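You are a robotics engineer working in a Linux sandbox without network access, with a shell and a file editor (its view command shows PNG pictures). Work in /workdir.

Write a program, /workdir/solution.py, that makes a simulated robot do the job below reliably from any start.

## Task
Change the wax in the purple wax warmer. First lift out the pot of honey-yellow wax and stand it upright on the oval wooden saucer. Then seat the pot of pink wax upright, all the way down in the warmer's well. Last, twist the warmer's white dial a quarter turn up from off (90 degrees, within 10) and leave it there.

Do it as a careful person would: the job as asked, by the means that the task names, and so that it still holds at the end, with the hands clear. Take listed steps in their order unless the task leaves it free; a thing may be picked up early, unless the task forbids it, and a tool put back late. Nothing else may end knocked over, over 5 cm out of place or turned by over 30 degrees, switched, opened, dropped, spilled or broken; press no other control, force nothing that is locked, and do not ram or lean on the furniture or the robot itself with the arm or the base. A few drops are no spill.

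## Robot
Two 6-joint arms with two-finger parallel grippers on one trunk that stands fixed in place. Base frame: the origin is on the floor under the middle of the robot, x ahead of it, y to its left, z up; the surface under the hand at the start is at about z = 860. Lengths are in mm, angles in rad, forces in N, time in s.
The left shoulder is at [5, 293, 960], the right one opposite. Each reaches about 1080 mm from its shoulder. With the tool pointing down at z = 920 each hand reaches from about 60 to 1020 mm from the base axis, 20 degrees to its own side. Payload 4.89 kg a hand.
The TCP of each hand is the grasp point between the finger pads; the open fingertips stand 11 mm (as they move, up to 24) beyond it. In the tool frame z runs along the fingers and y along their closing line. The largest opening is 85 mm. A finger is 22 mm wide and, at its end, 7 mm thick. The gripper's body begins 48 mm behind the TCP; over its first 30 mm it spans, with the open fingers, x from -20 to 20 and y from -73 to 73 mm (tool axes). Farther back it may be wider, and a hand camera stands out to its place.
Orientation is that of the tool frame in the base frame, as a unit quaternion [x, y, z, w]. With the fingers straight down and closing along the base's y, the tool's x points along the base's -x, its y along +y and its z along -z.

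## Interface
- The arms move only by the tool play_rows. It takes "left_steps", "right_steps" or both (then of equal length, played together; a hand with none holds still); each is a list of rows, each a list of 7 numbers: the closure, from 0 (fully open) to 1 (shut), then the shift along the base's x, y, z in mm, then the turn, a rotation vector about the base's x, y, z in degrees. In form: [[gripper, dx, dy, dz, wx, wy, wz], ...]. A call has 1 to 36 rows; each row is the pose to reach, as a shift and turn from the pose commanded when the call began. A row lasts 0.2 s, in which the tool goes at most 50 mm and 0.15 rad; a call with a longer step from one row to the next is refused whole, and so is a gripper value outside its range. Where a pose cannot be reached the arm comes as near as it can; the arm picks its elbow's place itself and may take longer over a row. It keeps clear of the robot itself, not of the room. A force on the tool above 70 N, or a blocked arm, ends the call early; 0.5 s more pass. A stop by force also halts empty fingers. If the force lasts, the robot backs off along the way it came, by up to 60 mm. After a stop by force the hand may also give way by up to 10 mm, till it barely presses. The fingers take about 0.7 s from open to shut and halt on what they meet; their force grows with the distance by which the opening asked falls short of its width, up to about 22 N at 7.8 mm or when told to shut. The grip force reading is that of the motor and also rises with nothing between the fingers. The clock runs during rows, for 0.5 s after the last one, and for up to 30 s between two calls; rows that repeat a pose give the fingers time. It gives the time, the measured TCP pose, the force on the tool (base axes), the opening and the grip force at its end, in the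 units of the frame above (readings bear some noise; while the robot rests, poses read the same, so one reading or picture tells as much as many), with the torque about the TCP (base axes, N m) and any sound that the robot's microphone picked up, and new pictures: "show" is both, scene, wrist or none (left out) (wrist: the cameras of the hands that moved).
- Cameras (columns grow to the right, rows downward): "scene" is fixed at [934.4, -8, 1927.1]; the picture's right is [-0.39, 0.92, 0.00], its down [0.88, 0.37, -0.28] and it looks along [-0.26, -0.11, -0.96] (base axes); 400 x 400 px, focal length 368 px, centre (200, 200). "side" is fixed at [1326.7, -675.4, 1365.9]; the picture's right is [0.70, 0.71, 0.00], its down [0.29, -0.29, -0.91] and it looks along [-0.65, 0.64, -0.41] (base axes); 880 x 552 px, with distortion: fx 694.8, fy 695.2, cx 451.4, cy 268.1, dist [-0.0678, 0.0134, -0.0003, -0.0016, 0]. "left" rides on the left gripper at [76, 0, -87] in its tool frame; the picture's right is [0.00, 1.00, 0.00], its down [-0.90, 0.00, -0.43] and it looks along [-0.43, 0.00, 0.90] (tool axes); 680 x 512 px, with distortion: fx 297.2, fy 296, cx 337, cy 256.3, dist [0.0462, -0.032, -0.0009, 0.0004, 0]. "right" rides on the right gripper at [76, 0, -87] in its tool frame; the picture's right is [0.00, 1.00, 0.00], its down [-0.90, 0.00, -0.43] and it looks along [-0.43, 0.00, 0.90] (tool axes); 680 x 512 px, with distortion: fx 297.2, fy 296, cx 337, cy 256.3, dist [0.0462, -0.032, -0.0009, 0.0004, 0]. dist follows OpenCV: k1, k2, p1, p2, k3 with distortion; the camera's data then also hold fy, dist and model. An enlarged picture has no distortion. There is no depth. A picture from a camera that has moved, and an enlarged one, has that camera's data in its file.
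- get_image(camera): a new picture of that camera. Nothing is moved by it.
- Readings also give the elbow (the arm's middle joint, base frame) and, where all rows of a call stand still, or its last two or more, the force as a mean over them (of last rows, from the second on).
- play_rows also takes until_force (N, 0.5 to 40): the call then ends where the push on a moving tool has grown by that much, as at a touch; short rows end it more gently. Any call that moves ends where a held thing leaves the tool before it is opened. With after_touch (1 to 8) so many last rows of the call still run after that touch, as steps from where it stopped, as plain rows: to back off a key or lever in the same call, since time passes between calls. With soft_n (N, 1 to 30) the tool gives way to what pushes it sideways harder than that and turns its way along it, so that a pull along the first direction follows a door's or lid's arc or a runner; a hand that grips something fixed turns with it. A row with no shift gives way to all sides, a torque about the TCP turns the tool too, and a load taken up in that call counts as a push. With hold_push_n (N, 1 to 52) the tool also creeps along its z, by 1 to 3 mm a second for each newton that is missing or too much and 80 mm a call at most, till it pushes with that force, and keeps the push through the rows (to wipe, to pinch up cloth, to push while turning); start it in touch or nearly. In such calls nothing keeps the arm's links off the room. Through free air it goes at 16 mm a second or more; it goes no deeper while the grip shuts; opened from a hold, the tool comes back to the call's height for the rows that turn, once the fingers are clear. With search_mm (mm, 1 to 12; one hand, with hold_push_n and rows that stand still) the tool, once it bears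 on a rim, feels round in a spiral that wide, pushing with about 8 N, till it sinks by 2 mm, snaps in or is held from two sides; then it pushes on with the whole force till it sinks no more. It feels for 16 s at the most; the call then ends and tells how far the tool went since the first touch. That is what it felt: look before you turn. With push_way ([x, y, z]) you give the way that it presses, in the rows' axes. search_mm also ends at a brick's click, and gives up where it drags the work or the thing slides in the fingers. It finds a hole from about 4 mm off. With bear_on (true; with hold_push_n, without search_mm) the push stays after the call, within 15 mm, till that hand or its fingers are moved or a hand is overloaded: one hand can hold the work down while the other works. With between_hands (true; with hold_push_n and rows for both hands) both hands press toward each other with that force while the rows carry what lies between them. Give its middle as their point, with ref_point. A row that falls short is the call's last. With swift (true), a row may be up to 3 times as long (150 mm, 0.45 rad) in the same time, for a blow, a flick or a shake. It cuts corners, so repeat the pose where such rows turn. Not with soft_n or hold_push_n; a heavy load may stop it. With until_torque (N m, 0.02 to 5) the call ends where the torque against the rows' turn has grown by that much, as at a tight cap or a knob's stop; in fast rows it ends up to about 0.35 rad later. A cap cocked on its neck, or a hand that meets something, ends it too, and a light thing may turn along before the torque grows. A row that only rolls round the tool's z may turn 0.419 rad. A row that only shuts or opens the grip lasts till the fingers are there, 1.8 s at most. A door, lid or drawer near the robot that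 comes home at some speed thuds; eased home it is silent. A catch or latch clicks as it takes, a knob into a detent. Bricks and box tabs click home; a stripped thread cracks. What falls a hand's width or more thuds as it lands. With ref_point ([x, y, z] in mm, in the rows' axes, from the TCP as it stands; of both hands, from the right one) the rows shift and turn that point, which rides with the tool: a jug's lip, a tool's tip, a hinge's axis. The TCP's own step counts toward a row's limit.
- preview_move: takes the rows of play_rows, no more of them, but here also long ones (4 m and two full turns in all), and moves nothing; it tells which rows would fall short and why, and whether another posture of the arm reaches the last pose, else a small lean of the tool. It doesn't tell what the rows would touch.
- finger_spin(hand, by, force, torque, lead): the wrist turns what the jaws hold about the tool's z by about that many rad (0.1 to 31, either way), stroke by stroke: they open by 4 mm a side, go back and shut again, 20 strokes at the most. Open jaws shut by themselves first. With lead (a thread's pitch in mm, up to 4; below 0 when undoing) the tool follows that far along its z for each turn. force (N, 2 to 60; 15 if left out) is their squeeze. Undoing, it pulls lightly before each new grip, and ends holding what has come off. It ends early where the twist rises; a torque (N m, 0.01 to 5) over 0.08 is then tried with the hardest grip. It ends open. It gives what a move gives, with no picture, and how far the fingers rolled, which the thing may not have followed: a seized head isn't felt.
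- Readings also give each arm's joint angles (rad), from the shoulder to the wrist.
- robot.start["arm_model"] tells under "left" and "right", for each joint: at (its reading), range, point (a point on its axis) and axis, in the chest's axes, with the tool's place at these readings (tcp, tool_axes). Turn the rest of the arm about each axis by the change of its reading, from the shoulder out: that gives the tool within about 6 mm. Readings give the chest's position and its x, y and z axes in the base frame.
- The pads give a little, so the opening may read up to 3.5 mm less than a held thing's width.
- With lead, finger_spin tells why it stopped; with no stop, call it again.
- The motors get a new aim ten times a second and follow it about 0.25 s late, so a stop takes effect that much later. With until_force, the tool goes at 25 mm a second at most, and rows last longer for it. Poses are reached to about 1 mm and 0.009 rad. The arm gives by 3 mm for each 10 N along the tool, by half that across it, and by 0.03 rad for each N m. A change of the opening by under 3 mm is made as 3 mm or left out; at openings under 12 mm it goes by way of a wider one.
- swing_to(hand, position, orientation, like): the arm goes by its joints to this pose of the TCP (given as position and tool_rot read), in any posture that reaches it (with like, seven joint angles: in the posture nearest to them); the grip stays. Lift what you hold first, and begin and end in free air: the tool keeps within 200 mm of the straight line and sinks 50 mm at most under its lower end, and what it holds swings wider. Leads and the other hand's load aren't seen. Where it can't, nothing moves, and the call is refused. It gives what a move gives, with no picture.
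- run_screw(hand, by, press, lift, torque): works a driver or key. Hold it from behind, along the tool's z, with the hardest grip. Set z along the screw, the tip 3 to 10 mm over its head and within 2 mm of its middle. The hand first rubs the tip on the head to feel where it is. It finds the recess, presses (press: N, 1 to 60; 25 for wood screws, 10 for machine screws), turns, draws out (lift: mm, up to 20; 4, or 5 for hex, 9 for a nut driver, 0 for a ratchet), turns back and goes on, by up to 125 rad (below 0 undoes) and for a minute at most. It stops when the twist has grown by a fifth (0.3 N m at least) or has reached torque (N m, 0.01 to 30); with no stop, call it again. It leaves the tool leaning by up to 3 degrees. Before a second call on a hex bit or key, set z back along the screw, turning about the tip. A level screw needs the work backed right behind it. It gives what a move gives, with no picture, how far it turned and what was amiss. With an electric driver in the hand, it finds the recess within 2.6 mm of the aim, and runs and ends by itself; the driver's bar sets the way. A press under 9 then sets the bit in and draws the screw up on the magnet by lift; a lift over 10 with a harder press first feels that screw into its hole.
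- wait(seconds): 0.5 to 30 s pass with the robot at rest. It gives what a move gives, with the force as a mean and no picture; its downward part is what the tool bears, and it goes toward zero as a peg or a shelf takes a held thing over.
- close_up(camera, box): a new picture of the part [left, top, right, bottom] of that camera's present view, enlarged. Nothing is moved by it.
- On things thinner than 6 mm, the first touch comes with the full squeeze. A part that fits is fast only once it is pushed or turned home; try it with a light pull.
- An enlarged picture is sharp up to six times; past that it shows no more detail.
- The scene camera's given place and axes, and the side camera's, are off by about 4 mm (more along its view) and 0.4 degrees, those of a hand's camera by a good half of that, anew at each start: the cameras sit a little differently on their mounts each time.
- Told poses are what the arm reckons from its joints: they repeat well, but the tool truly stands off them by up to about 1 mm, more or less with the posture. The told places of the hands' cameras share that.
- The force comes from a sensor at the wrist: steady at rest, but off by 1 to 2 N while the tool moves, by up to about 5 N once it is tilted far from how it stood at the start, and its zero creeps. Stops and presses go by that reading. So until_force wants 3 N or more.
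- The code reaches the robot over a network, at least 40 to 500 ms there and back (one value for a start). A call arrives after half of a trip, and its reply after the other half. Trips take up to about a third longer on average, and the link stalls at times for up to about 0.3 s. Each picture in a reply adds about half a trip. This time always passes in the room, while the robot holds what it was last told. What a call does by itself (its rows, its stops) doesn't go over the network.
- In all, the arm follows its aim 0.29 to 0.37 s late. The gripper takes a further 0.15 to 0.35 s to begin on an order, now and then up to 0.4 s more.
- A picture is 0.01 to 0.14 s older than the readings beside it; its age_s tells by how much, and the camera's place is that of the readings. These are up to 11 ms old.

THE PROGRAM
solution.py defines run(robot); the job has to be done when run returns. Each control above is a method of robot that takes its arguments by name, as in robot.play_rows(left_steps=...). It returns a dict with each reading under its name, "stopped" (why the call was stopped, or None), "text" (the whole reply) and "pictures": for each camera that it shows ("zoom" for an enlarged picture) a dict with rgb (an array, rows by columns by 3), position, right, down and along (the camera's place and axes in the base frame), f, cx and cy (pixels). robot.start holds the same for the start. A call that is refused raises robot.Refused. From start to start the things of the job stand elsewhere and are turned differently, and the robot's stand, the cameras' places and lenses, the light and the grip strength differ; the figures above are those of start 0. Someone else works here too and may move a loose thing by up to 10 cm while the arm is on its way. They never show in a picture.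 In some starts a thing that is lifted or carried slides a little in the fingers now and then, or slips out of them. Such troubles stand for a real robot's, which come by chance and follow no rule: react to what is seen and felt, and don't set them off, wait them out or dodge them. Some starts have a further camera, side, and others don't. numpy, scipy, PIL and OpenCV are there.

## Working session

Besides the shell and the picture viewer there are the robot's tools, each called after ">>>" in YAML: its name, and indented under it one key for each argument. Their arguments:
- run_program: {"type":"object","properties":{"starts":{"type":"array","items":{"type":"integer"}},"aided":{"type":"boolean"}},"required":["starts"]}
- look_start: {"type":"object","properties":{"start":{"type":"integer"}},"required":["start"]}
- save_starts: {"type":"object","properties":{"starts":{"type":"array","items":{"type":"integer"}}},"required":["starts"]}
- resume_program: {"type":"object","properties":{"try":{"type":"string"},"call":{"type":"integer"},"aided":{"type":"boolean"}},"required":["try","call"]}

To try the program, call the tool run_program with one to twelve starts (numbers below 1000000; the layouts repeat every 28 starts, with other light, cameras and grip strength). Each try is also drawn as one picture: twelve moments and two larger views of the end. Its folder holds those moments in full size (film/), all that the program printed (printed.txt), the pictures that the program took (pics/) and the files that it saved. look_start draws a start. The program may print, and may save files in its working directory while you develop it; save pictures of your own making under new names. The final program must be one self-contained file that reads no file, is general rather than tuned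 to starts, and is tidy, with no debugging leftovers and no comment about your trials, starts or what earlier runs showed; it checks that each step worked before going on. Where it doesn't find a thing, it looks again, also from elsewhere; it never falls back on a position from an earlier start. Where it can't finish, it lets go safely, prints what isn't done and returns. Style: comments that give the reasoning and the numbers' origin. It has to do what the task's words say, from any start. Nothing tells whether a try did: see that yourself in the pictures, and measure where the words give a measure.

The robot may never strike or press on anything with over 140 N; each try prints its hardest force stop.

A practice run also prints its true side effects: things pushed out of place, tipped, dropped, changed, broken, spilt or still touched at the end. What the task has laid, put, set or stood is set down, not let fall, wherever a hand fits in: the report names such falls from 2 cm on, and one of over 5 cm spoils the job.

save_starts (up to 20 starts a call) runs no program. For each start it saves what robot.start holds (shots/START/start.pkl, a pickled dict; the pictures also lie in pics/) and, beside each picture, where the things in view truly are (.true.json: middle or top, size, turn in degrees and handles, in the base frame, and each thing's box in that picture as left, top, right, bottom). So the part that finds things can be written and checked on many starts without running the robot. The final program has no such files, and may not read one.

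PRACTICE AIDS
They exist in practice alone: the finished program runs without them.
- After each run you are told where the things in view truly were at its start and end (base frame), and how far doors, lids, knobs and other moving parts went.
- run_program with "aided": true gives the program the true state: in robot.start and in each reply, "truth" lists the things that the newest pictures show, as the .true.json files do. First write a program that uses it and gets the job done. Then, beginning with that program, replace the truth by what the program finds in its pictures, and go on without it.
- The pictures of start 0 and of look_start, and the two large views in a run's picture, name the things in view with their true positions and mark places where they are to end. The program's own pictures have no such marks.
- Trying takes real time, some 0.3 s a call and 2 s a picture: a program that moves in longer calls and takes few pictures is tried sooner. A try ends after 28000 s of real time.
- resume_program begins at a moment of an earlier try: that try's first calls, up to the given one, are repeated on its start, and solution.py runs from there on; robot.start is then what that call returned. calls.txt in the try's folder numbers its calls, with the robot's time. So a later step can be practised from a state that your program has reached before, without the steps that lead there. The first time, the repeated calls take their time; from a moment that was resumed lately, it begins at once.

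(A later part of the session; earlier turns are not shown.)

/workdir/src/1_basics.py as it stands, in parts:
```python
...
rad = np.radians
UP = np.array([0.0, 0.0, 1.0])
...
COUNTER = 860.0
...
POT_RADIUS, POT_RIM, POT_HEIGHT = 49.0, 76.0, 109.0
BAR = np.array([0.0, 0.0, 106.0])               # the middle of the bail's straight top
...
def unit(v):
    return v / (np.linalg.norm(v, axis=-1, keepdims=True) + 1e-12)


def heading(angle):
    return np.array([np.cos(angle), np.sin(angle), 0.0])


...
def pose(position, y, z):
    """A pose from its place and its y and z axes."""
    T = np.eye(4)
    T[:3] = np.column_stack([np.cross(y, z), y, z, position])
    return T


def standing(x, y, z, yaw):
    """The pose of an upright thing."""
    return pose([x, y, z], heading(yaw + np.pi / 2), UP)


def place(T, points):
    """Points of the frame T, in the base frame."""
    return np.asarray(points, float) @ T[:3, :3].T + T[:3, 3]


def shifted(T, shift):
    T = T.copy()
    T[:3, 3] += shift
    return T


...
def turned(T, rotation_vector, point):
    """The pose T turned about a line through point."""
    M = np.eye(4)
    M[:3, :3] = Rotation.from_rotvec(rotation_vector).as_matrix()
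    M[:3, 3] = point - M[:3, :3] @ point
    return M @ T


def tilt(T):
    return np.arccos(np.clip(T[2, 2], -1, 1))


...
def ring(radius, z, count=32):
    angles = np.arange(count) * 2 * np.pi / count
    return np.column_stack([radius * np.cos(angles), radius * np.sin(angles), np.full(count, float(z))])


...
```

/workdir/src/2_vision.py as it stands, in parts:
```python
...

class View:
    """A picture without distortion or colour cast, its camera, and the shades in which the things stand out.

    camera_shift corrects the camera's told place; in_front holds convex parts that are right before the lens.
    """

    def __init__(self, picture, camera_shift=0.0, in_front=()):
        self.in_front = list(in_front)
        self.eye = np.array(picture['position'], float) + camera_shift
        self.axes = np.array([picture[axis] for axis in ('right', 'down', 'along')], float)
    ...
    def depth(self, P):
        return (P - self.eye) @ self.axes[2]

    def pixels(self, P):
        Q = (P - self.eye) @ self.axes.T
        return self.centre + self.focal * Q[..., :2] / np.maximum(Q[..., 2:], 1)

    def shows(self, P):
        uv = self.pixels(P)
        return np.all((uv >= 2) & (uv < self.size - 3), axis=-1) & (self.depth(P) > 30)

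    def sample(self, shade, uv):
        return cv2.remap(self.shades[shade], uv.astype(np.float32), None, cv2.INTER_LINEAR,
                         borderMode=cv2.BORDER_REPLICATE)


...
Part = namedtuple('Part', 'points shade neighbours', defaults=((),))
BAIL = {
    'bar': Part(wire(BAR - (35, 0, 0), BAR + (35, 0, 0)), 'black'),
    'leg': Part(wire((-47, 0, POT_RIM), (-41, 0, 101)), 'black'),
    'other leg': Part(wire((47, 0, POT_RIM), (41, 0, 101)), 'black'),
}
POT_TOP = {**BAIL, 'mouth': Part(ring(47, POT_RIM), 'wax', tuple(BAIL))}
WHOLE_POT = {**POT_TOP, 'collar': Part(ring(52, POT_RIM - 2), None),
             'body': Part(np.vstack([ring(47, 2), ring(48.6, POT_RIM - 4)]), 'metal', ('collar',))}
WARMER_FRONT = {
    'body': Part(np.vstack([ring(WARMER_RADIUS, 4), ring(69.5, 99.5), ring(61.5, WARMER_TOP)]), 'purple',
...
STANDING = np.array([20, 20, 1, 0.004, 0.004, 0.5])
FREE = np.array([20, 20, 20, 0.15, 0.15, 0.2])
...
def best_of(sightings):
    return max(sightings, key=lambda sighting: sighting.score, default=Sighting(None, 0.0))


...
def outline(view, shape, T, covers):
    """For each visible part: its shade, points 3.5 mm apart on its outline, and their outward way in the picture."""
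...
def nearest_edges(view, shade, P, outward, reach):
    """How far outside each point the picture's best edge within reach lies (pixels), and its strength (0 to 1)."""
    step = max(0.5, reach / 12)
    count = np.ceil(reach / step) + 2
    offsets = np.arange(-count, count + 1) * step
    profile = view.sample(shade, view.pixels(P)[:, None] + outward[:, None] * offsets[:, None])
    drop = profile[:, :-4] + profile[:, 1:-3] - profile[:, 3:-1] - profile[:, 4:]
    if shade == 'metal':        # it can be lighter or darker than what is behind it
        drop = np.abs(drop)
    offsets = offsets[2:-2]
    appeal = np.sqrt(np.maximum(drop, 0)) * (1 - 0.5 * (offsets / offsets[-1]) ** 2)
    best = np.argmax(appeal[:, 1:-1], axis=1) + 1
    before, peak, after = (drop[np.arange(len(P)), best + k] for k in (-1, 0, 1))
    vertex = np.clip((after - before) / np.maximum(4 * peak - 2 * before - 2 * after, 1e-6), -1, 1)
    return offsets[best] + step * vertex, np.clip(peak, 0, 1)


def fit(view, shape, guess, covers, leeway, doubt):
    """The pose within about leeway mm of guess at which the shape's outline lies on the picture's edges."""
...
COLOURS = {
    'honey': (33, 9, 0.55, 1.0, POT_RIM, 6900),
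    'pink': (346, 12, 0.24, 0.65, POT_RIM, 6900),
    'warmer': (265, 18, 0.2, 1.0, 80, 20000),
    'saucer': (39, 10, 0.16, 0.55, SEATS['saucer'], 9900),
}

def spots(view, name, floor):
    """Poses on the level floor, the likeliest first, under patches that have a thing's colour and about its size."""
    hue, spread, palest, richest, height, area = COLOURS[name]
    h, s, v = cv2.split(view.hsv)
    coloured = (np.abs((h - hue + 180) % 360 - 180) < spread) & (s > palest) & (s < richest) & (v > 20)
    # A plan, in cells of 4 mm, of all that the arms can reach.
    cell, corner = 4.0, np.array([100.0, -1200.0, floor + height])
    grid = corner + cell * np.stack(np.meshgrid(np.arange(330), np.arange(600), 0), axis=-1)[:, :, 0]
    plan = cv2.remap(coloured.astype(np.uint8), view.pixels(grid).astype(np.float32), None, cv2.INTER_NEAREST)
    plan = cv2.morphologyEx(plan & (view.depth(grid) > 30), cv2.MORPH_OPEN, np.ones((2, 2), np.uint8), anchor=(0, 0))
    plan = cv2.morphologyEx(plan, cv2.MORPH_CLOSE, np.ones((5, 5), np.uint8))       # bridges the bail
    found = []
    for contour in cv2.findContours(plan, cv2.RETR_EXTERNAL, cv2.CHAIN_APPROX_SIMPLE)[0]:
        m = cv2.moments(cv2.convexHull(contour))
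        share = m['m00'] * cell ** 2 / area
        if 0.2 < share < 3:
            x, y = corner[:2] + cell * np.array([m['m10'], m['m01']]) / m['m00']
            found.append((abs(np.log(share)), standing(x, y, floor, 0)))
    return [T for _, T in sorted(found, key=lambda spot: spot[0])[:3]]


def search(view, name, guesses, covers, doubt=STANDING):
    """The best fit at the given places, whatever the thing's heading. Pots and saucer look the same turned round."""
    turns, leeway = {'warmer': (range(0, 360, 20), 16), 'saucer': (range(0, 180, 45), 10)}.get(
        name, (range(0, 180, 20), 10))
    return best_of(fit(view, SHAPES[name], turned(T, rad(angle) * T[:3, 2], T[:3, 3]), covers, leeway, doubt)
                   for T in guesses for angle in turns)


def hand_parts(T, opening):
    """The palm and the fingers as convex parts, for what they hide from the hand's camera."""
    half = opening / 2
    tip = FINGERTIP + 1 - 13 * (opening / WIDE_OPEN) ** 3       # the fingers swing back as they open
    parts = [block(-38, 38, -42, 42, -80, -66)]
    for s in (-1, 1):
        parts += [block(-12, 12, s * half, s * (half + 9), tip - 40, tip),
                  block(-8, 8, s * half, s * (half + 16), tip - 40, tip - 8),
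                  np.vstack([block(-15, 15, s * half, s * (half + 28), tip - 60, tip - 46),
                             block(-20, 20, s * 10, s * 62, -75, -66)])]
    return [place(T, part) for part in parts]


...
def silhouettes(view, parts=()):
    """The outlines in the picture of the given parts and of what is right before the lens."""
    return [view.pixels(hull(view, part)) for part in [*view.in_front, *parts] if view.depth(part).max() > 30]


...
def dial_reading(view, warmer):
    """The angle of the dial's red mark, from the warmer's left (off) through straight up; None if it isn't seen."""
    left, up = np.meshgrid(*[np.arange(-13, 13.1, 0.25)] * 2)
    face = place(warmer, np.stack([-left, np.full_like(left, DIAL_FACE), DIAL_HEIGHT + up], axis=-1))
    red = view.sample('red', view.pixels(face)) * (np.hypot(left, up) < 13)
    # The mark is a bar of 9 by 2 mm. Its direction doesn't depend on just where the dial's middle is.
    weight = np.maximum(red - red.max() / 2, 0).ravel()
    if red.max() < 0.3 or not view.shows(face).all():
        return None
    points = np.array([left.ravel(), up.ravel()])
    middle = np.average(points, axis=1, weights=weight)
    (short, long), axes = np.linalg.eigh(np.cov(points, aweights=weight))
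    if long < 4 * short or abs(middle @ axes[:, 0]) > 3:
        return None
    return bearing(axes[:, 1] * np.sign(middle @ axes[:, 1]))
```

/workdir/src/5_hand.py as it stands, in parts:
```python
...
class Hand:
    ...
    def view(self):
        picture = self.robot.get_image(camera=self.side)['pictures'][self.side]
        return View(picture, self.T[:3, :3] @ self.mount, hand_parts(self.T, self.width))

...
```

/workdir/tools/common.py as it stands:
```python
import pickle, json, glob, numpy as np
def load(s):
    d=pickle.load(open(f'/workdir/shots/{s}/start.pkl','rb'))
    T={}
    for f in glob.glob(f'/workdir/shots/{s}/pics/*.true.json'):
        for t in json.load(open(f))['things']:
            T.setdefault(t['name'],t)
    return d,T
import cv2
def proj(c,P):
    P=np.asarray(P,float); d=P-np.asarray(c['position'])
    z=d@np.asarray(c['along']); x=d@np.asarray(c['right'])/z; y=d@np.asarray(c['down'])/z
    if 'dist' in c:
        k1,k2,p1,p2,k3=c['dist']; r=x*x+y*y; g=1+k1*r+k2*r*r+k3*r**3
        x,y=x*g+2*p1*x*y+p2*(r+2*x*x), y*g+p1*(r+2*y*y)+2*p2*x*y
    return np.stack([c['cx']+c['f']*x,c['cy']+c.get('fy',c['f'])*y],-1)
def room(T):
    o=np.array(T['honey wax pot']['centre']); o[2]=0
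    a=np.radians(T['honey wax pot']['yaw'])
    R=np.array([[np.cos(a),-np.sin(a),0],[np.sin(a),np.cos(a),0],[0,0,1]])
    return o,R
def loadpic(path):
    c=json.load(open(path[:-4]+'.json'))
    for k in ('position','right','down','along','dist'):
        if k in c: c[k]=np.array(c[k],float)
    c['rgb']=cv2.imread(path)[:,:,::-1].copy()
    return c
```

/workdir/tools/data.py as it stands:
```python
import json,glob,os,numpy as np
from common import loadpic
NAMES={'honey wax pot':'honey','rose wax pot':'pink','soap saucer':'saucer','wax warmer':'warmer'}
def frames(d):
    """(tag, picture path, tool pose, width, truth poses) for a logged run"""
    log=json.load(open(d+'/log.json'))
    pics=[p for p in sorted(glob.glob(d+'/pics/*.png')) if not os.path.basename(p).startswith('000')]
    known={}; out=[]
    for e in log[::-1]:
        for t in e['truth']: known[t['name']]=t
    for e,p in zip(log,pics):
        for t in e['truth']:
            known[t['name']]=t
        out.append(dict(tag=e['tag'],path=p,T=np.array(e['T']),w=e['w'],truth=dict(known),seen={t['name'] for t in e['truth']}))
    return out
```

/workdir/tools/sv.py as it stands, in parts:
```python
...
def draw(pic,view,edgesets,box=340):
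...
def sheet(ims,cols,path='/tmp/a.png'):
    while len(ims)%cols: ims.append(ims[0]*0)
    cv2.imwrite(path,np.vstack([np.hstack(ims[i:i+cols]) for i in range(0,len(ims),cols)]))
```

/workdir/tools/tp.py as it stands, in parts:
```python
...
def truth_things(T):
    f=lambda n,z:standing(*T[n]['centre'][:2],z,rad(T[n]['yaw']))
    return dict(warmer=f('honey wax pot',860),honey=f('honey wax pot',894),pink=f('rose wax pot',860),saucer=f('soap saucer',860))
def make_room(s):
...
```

View /tmp/a.png

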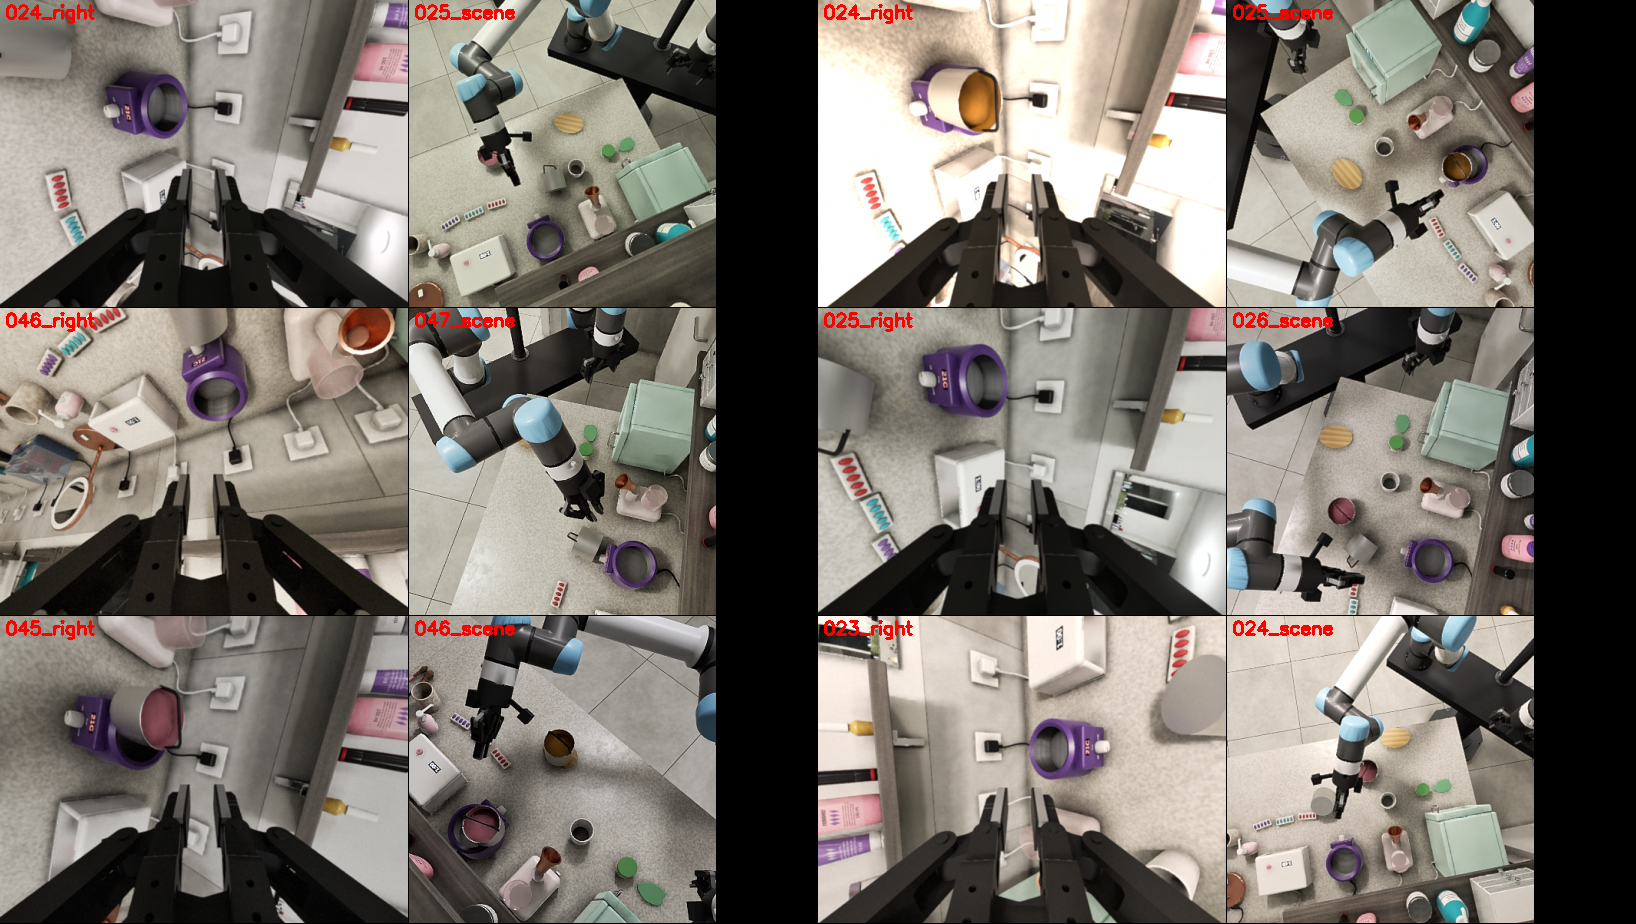

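```bash
cd /workdir; grep -c "^  plan_grasp" runs/00[78]_*/log.txt | tr '\n' ' '; echo; python - <<'E'
p='src/2_vision.py'; s=open(p).read()
s=s.replace('''WARMER_FRONT = {''','''POT_FROM_BEHIND = {**{name: part._replace(neighbours=('body',)) for name, part in BAIL.items()},
                   'body': Part(np.vstack([ring(47, 2), ring(48.6, POT_RIM)]), 'metal', ('leg', 'other leg'))}
WARMER_FRONT = {''')
a=s.index("def search("); b=s.index("def hand_parts")
s=s[:a]+'''def search(view, shape, guesses, covers, doubt=STANDING):
    """The best fit at the given places, whatever the heading. Pots and saucer look the same turned half round."""
    turns, leeway = (range(0, 360, 20), 16) if 'dial' in shape else (range(0, 180, 20), 10)
    return best_of(fit(view, shape, turned(T, rad(angle) * T[:3, 2], T[:3, 3]), covers, leeway, doubt)
                   for T in guesses for angle in turns)


def bail_guesses(view, middle, radius, leans):
    """Poses of a fallen pot, the likeliest first, at which its bail covers thin dark lines of the picture.

    The bar is taken to be within radius of the point middle. leans lists the pot's tilts, each with the height
    above the counter that the bar then has.
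    """
    scale = view.focal[0] / max(view.depth(middle), 100)
    dark = cv2.morphologyEx(view.shades['black'], cv2.MORPH_TOPHAT, np.ones((int(6 * scale) * 2 + 3,) * 2, np.uint8))
    view.shades['wire'] = np.sqrt(cv2.GaussianBlur(np.minimum(dark, 1.5), (0, 0), 2 * scale))
    corners = np.array([(-47, 0, POT_RIM), (-41, 0, 102), BAR, (41, 0, 102), (47, 0, POT_RIM)])
    line = np.vstack([np.linspace(a, b, 4)[1:] for a, b in zip(corners, corners[1:])])[:-1]
    steps = np.arange(-radius, radius + 1, 5.0)
    grid = np.array([(x, y, 0) for x in steps for y in steps if np.hypot(x, y) <= radius]) + middle * (1, 1, 0)
    found = []
    for lean, height in leans:
        for direction, yaw in itertools.product(rad(range(0, 360, int(30 - lean / 6)) if lean else [0]),
                                                rad(range(0, 180, 20))):
            T = turned(standing(0, 0, COUNTER + height - BAR[2], direction + yaw), rad(lean) * heading(direction),
                       (COUNTER + height) * UP)
            P = grid[:, None] + place(T, line)
            match = np.mean(view.sample('wire', view.pixels(P)) * view.shows(P), axis=1)
            found.append((match.max(), shifted(T, grid[match.argmax()])))
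    return [T for _, T in sorted(found, key=lambda guess: -guess[0])]


def pot_shape(view, T):
    """What shows of a pot at the pose T."""
    return POT_TOP if unit(view.eye - place(T, POT_RIM * UP)) @ T[:3, 2] > 0.3 else POT_FROM_BEHIND


'''+s[b:]
open(p,'w').write(s)
E
cat > /tmp/t4.py <<'E'
exec(open('/workdir/tools/sv.py').read())
TR={71:([798,-256,908],88),72:([976,-138,1014],0),73:([1011,-246,1014],0),74:([850,-243,908],88),75:([856,-359,908],88),76:([957,-144,1013],0),77:([879,-376,908],88)}
ims=[]
for s,(c,t) in TR.items():
    d=f'runs/010_start{s}'; log=open(d+'/log.txt').read(); fr=json.load(open(d+'/frames.json'))
    n=int(log[log.rindex('DROP'):].split('view #')[1].split()[0])
    ws=[p for p in sorted(glob.glob(d+'/pics/*_right.png')) if '/000_' not in p]
    sc=[p for p in sorted(glob.glob(d+'/pics/*_scene.png')) if p>ws[n]]
    W=np.array(fr[n]['things']['warmer'])
    for path,f in [(ws[n],fr[n]),(ws[n+1],fr[n+1]),(sc[0],None),(sc[1],None)]:
        if f: T=np.array(f['T']); v=View(loadpic(path),T[:3,:3]@f['mount'],hand_parts(T,f['w']))
        else: v=View(loadpic(path))
        t0=time.time(); cov=silhouettes(v)
        if t: G=bail_guesses(v,place(W,[-60,-220,49]),260,[(88,51)])
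        else: G=bail_guesses(v,place(W,[0,0,200]),110,[(0,208),(15,203),(30,188),(45,168)])
        t1=time.time()
        rs=[fit(v,pot_shape(v,g),g,cov,8,FREE) for g in G[:60]]; k=int(np.argmax([r.score for r in rs])); r=rs[k]
        e=place(r.pose,[0,0,54.5])-c; wrong=[q.score for q in rs if np.linalg.norm(place(q.pose,[0,0,54.5])-c)>45]
        print(s,os.path.basename(path),'rank',k,'s%.2f'%r.score,e.round(0),'tilt %.0f'%np.degrees(tilt(r.pose)),'barz %.2f'%r.pose[2,0],'false %.2f'%max(wrong,default=0),'%.1f+%.1fs'%(t1-t0,time.time()-t1))
        ims.append(draw(None,v,[outline(v,pot_shape(v,r.pose),r.pose,cov)],200))
sheet(ims,8)
E
python /tmp/t4.py
```

```text
runs/007_start40/log.txt:2 runs/007_start41/log.txt:2 runs/008_start42/log.txt:3 runs/008_start43/log.txt:2 runs/008_start44/log.txt:2 runs/008_start45/log.txt:2 runs/008_start46/log.txt:5 runs/008_start47/log.txt:2 runs/008_start48/log.txt:2 runs/008_start49/log.txt:3 runs/008_start50/log.txt:3 runs/008_start51/log.txt:2 runs/008_start52/log.txt:2 runs/008_start66/log.txt:2 
71 024_right.png rank 11 s0.47 [247.  74.   1.] tilt 89 barz 0.90 false 0.47 2.1+0.6s
71 030_right.png rank 9 s0.86 [-22. 124.  -1.] tilt 89 barz 0.58 false 0.86 1.9+0.5s
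71 025_scene.png rank 56 s0.79 [-2. -5. -3.] tilt 89 barz 0.84 false 0.65 2.0+0.4s
71 031_scene.png rank 13 s0.89 [-3. -5. -7.] tilt 87 barz 0.84 false 0.66 1.9+0.4s
72 024_right.png rank 19 s0.95 [ 2.  3. -4.] tilt 1 barz 0.01 false 0.50 0.7+0.6s
72 031_right.png rank 6 s0.45 [-62.  26. -15.] tilt 44 barz 0.45 false 0.45 0.7+0.2s
72 025_scene.png rank 24 s0.51 [  5.  -1. -21.] tilt 50 barz 0.27 false 0.48 0.7+0.3s
72 032_scene.png rank 39 s0.49 [ 52.   5. -21.] tilt 44 barz 0.60 false 0.49 0.7+0.3s
73 023_right.png rank 28 s0.91 [ 2.  1. -3.] tilt 1 barz 0.02 false 0.48 0.7+0.6s
73 031_right.png rank 0 s0.00 [ -7.  45. -22.] tilt 45 barz 0.24 false 0.00 0.7+0.1s
73 025_scene.png rank 59 s0.61 [ 31. 122. -25.] tilt 47 barz 0.68 false 0.61 0.7+0.3s
73 032_scene.png rank 50 s0.47 [-60.  20. -24.] tilt 46 barz 0.70 false 0.47 0.7+0.4s
74 046_right.png rank 54 s0.50 [155. 103.  13.] tilt 87 barz 0.64 false 0.50 2.0+0.6s
74 052_right.png rank 3 s0.59 [-72. 118.   4.] tilt 92 barz 0.62 false 0.59 2.0+0.4s
74 047_scene.png rank 41 s0.65 [91. 55. -5.] tilt 86 barz 0.98 false 0.65 1.8+0.4s
74 053_scene.png rank 9 s0.79 [ 8. -1. -0.] tilt 87 barz 0.99 false 0.62 2.0+0.4s
75 025_right.png rank 40 s0.67 [-11. -56.  -1.] tilt 90 barz 0.99 false 0.67 1.9+0.6s
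75 031_right.png rank 39 s0.89 [  8. -96.   1.] tilt 89 barz 0.88 false 0.89 1.9+0.5s
75 026_scene.png rank 13 s0.61 [ 57. -99.  -1.] tilt 87 barz 0.99 false 0.61 1.9+0.4s
75 032_scene.png rank 39 s0.69 [145. -41.   4.] tilt 93 barz 0.98 false 0.69 1.9+0.4s
76 045_right.png rank 11 s0.92 [ 0. -2. -1.] tilt 2 barz 0.03 false 0.54 0.7+0.6s
76 052_right.png rank 0 s0.00 [-47.   0. -10.] tilt 30 barz 0.43 false 0.00 0.7+0.1s
76 046_scene.png rank 36 s0.93 [ -1.  -7. -10.] tilt 2 barz 0.03 false 0.49 0.7+0.3s
76 053_scene.png rank 35 s0.93 [-2. -7. -8.] tilt 3 barz 0.04 false 0.61 0.7+0.3s
77 091_right.png rank 31 s0.44 [126. 233.  23.] tilt 80 barz 0.31 false 0.44 2.0+0.6s
77 099_right.png rank 17 s0.94 [ 36.   4. -23.] tilt 89 barz 0.99 false 0.74 2.0+0.5s
77 092_scene.png rank 29 s0.69 [-178.  183.    4.] tilt 87 barz 0.98 false 0.69 2.0+0.4s
77 100_scene.png rank 57 s0.95 [-6. -6.  1.] tilt 89 barz 0.68 false 0.61 2.0+0.4s
```

View /tmp/a.png

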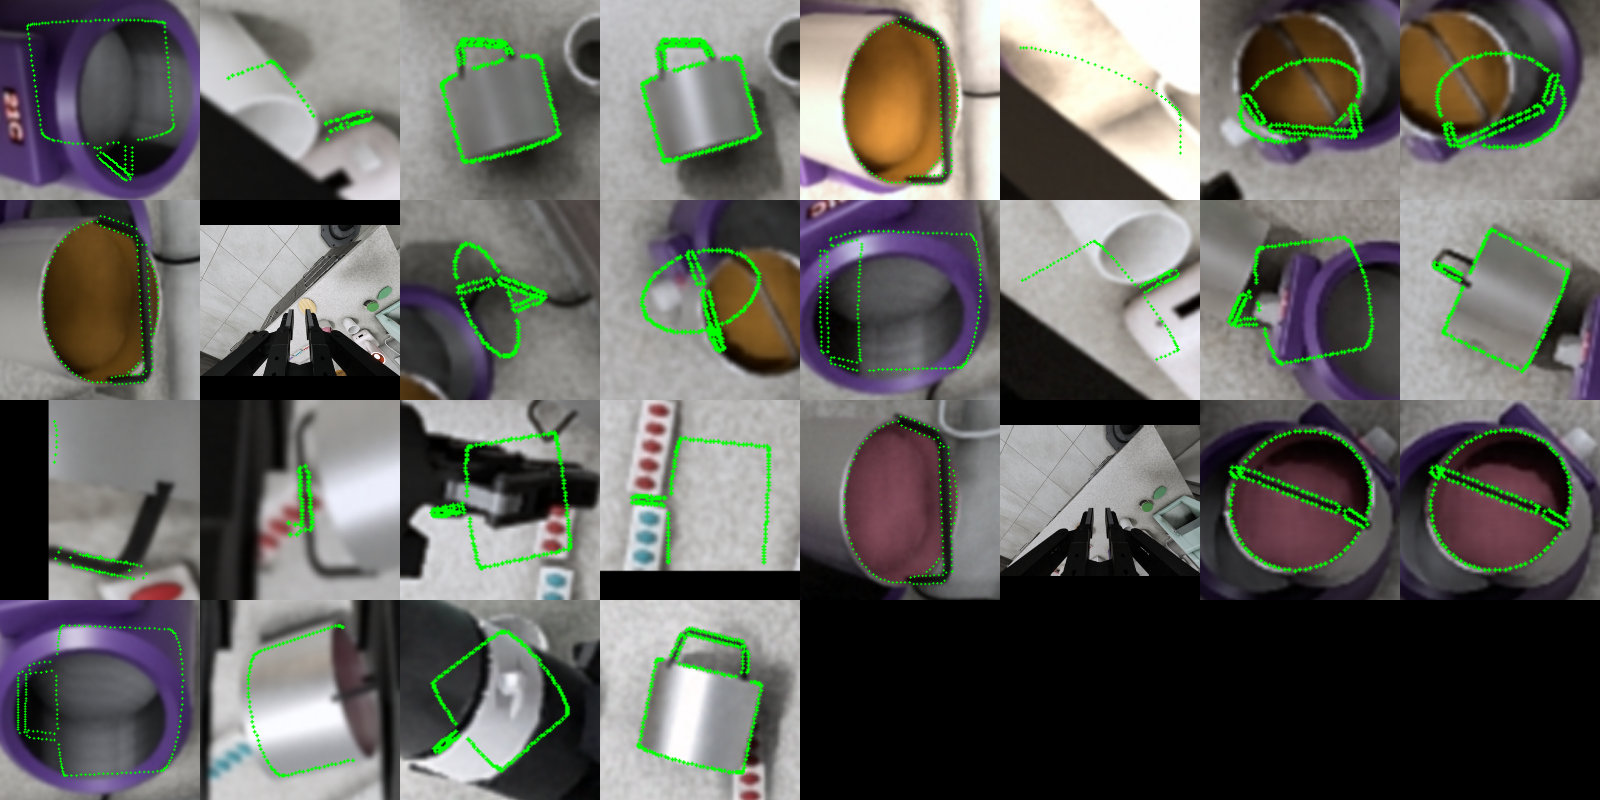

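```bash
cd /workdir; python - <<'E'
p='src/2_vision.py'; s=open(p).read()
a=s.index("def bail_guesses("); b=s.index("def pot_shape")
s=s[:a]+'''def fallen_pot(view, likely, middle, radius, leans):
    """The best sighting of a pot that doesn't stand on a floor, with its bar within radius of the point middle.

    likely marks the pixels that may belong to the pot, and leans lists its possible tilts in degrees, each with the
    height above the counter that the bar then has. Fits start where the bail would cover thin dark lines.
    """
    scale = view.focal[0] / max(view.depth(middle), 100)
    thin = cv2.morphologyEx(view.shades['black'], cv2.MORPH_TOPHAT, np.ones((2 * int(6 * scale) + 3,) * 2, np.uint8))
    thin = np.sqrt(cv2.GaussianBlur(np.minimum(thin, 1.5), (0, 0), 2 * scale))
    bail = np.array([share * part.points[:8].mean(0) + (1 - share) * part.points[8:].mean(0)
                     for part in BAIL.values() for share in (0.1, 0.5, 0.9)])
    inside = np.vstack([ring(30, POT_RIM - 8, 4), ring(20, POT_RIM - 20, 3)])
    steps = np.arange(-radius, radius + 1, 5.0)
    grid = np.array([(middle[0] + x, middle[1] + y, 0) for x in steps for y in steps if np.hypot(x, y) <= radius])
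    grid = grid[:, None]
    guesses = []
    for (lean, height), direction, yaw in itertools.product(leans, rad(range(0, 360, 20)), rad(range(0, 180, 20))):
        if lean or not direction:
            bar = (COUNTER + height) * UP
            T = turned(standing(*(bar - BAR), direction + yaw), rad(lean) * heading(direction), bar)
            match = (view.sample(thin, grid + place(T, bail)).mean(1)
                     * view.sample(likely.astype(np.float32), grid + place(T, inside)).mean(1) ** 2)
            guesses.append((match.max(), shifted(T, grid[match.argmax(), 0])))
    guesses = [T for _, T in sorted(guesses, key=lambda guess: -guess[0])[:100]]
    return best_of(fit(view, pot_shape(view, T), T, silhouettes(view), 8, FREE)
                   for T in guesses if view.shows(place(T, WHOLE_POT['body'].points)).mean() > 0.9)


'''+s[b:]
s=s.replace('''    def sample(self, shade, uv):
        return cv2.remap(self.shades[shade], uv.astype(np.float32), None, cv2.INTER_LINEAR,
                         borderMode=cv2.BORDER_REPLICATE)
''','''    def sample(self, image, P):
        return sample(image, self.pixels(P))
''')
s=s.replace('''class View:
''','''def sample(image, uv):
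    return cv2.remap(image, uv.astype(np.float32), None, cv2.INTER_LINEAR, borderMode=cv2.BORDER_REPLICATE)


class View:
''')
s=s.replace("profile = view.sample(shade, view.pixels(P)[:, None]","profile = sample(view.shades[shade], view.pixels(P)[:, None]")
s=s.replace("view.sample('red', view.pixels(face))","view.sample(view.shades['red'], face)")
s=s.replace('''def spots(view, name, floor):
    """Poses on the level floor, the likeliest first, under patches that have a thing's colour and about its size."""
    hue, spread, palest, richest, height, area = COLOURS[name]
    h, s, v = cv2.split(view.hsv)
    coloured = (np.abs((h - hue + 180) % 360 - 180) < spread) & (s > palest) & (s < richest) & (v > 20)
''','''def coloured(view, name):
    """Marks the pixels that have a thing's colour."""
    hue, spread, palest, richest = COLOURS[name][:4]
    h, s, v = cv2.split(view.hsv)
    return np.float32((np.abs((h - hue + 180) % 360 - 180) < spread) & (s > palest) & (s < richest) & (v > 20))


def spots(view, name, floor):
    """Poses on the level floor, the likeliest first, under patches that have a thing's colour and about its size."""
    height, area = COLOURS[name][4:]
''')
s=s.replace('''    plan = cv2.remap(coloured.astype(np.uint8), view.pixels(grid).astype(np.float32), None, cv2.INTER_NEAREST)
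    plan = cv2.morphologyEx(plan & (view.depth(grid) > 30), cv2.MORPH_OPEN, np.ones((2, 2), np.uint8), anchor=(0, 0))
''','''    plan = np.uint8((view.sample(coloured(view, name), grid) > 0.5) & view.shows(grid))
    plan = cv2.morphologyEx(plan, cv2.MORPH_OPEN, np.ones((2, 2), np.uint8), anchor=(0, 0))
''')
s=s.replace("likely.astype(np.float32)","likely")
s=s.replace('''def fallen_pot(''','''def changed(view, earlier):
    """Marks the pixels of a fixed camera that have become lighter or darker than the picture as a whole."""
    difference = cv2.GaussianBlur(view.shades['white'] - earlier.shades['white'], (0, 0), 1)
    return np.minimum(cv2.blur(np.abs(difference - np.median(difference)), (5, 5)) / 0.25, 1)


def fallen_pot(''')
open(p,'w').write(s)
E
cat > /tmp/t4.py <<'E'
exec(open('/workdir/tools/sv.py').read())
TR={71:([798,-256,908],88),72:([976,-138,1014],0),73:([1011,-246,1014],0),74:([850,-243,908],88),75:([856,-359,908],88),76:([957,-144,1013],0),77:([879,-376,908],88)}
ims=[]
for s,(c,t) in TR.items():
    d=f'runs/010_start{s}'; log=open(d+'/log.txt').read(); fr=json.load(open(d+'/frames.json'))
    n=int(log[log.rindex('DROP'):].split('view #')[1].split()[0]); name=log[log.rindex('DROP'):].split()[1]
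    ws=[p for p in sorted(glob.glob(d+'/pics/*_right.png')) if '/000_' not in p]
    sc=[p for p in sorted(glob.glob(d+'/pics/*_scene.png')) if p>ws[n]]
    sd=[p for p in sorted(glob.glob(d+'/pics/*_side.png')) if p>ws[n]]
    W=np.array(fr[n]['things']['warmer'])
    for path,f in [(ws[n],fr[n])]+([(p,None) for p in sc[:3]+sd[:2]] if t else []):
        if f: T=np.array(f['T']); v=View(loadpic(path),T[:3,:3]@f['mount'],hand_parts(T,f['w']))
        else: v=View(loadpic(path))
        t0=time.time()
        if f: r=fallen_pot(v,coloured(v,name),place(W,[0,0,200]),110,[(0,208),(15,203),(30,188),(45,168)])
        else: r=fallen_pot(v,changed(v,View(loadpic(d+'/pics/000_'+path.split('_')[-1]))),place(W,[-60,-220,49]),300,[(88,51)])
        if r.pose is None: print(s,'none'); continue
        e=place(r.pose,[0,0,54.5])-c
        print(s,os.path.basename(path),'s%.2f'%r.score,e.round(0),'tilt %.0f'%np.degrees(tilt(r.pose)),'barz %.2f'%r.pose[2,0],'%.1fs'%(time.time()-t0))
        if t and not f: ims.append(draw(None,v,[outline(v,pot_shape(v,r.pose),r.pose,[])],200))
d='runs/005_start22'
for f in frames(d):
    if os.path.basename(f['path'])[:3] in('048','051'):
        v=View(loadpic(f['path']),f['T'][:3,:3]@[1.8,.1,3.6],hand_parts(f['T'],f['w'])); W=standing(1068,-148,860,rad(-45))
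        r=fallen_pot(v,coloured(v,'pink'),place(W,[0,0,200]),110,[(0,208),(15,203),(30,188),(45,168)])
        t=f['truth']['rose wax pot']; print(r.score,r.pose is not None and (place(r.pose,[0,0,54.5]),np.degrees(tilt(r.pose)),place(r.pose,BAR)[2]-860),t['centre'],t['tilt'])
        if r.pose is not None: ims.append(draw(None,v,[outline(v,pot_shape(v,r.pose),r.pose,[])],200))
sheet(ims,8)
E
python /tmp/t4.py
```

```text
71 024_right.png s0.19 [124.  79. 113.] tilt 2 barz -0.03 1.6s
71 025_scene.png s0.79 [-2. -5. -3.] tilt 89 barz 0.84 2.0s
71 031_scene.png s0.89 [-3. -6. -7.] tilt 87 barz 0.84 2.0s
71 036_scene.png s0.89 [-3. -6. -7.] tilt 86 barz 0.84 1.9s
71 026_side.png s0.98 [ 7. 15.  3.] tilt 89 barz 0.83 2.0s
71 032_side.png s0.94 [ 4. 11.  5.] tilt 89 barz 0.83 1.9s
72 024_right.png s0.96 [ 1.  2. -4.] tilt 1 barz 0.01 1.6s
73 023_right.png s0.91 [ 3.  1. -3.] tilt 2 barz 0.03 1.6s
74 046_right.png s0.41 [54. 17. 82.] tilt 40 barz 0.62 1.4s
74 047_scene.png s0.79 [ 8. -1.  1.] tilt 87 barz 0.99 2.0s
74 053_scene.png s0.90 [5. 4. 0.] tilt 87 barz 1.00 2.0s
74 059_scene.png s0.90 [5. 4. 0.] tilt 87 barz 1.00 1.9s
74 048_side.png s0.63 [ 4. -4. -0.] tilt 88 barz 0.95 1.8s
74 054_side.png s0.87 [ 2. -2.  0.] tilt 90 barz 0.95 1.8s
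75 none
75 026_scene.png s0.65 [  15. -164.    3.] tilt 92 barz 0.98 1.8s
75 032_scene.png s0.80 [12.  9. -5.] tilt 91 barz 1.00 1.8s
75 038_scene.png s0.79 [12.  9. -5.] tilt 91 barz 1.00 1.9s
75 027_side.png s0.96 [-3.  1.  1.] tilt 89 barz 0.95 1.9s
75 033_side.png s0.90 [-2.  2.  1.] tilt 89 barz 0.91 1.9s
76 045_right.png s0.92 [ 0. -2. -1.] tilt 2 barz 0.03 1.5s
77 091_right.png s0.17 [ 57. 180.  88.] tilt 50 barz 0.30 0.6s
77 092_scene.png s0.95 [-6. -6.  1.] tilt 89 barz 0.68 2.0s
77 100_scene.png s0.95 [-6. -6.  1.] tilt 89 barz 0.68 1.9s
77 106_scene.png s0.95 [-6. -6.  1.] tilt 89 barz 0.68 1.9s
77 094_side.png s0.65 [-32.  45.   3.] tilt 90 barz 0.30 1.9s
77 101_side.png s0.76 [ -8. -18.   1.] tilt 88 barz 0.65 1.9s
0.6790313574732566 (array([1083.68278525, -135.68521869,  987.00541534]), np.float64(34.01259702845687), np.float64(169.69451767911528)) [1082.0, -141.0, 991.0] 32
0.7094090520119181 (array([1083.60742351, -135.51268623,  987.11388249]), np.float64(34.066796616435546), np.float64(169.77571465520305)) [1082.0, -141.0, 991.0] 32
```

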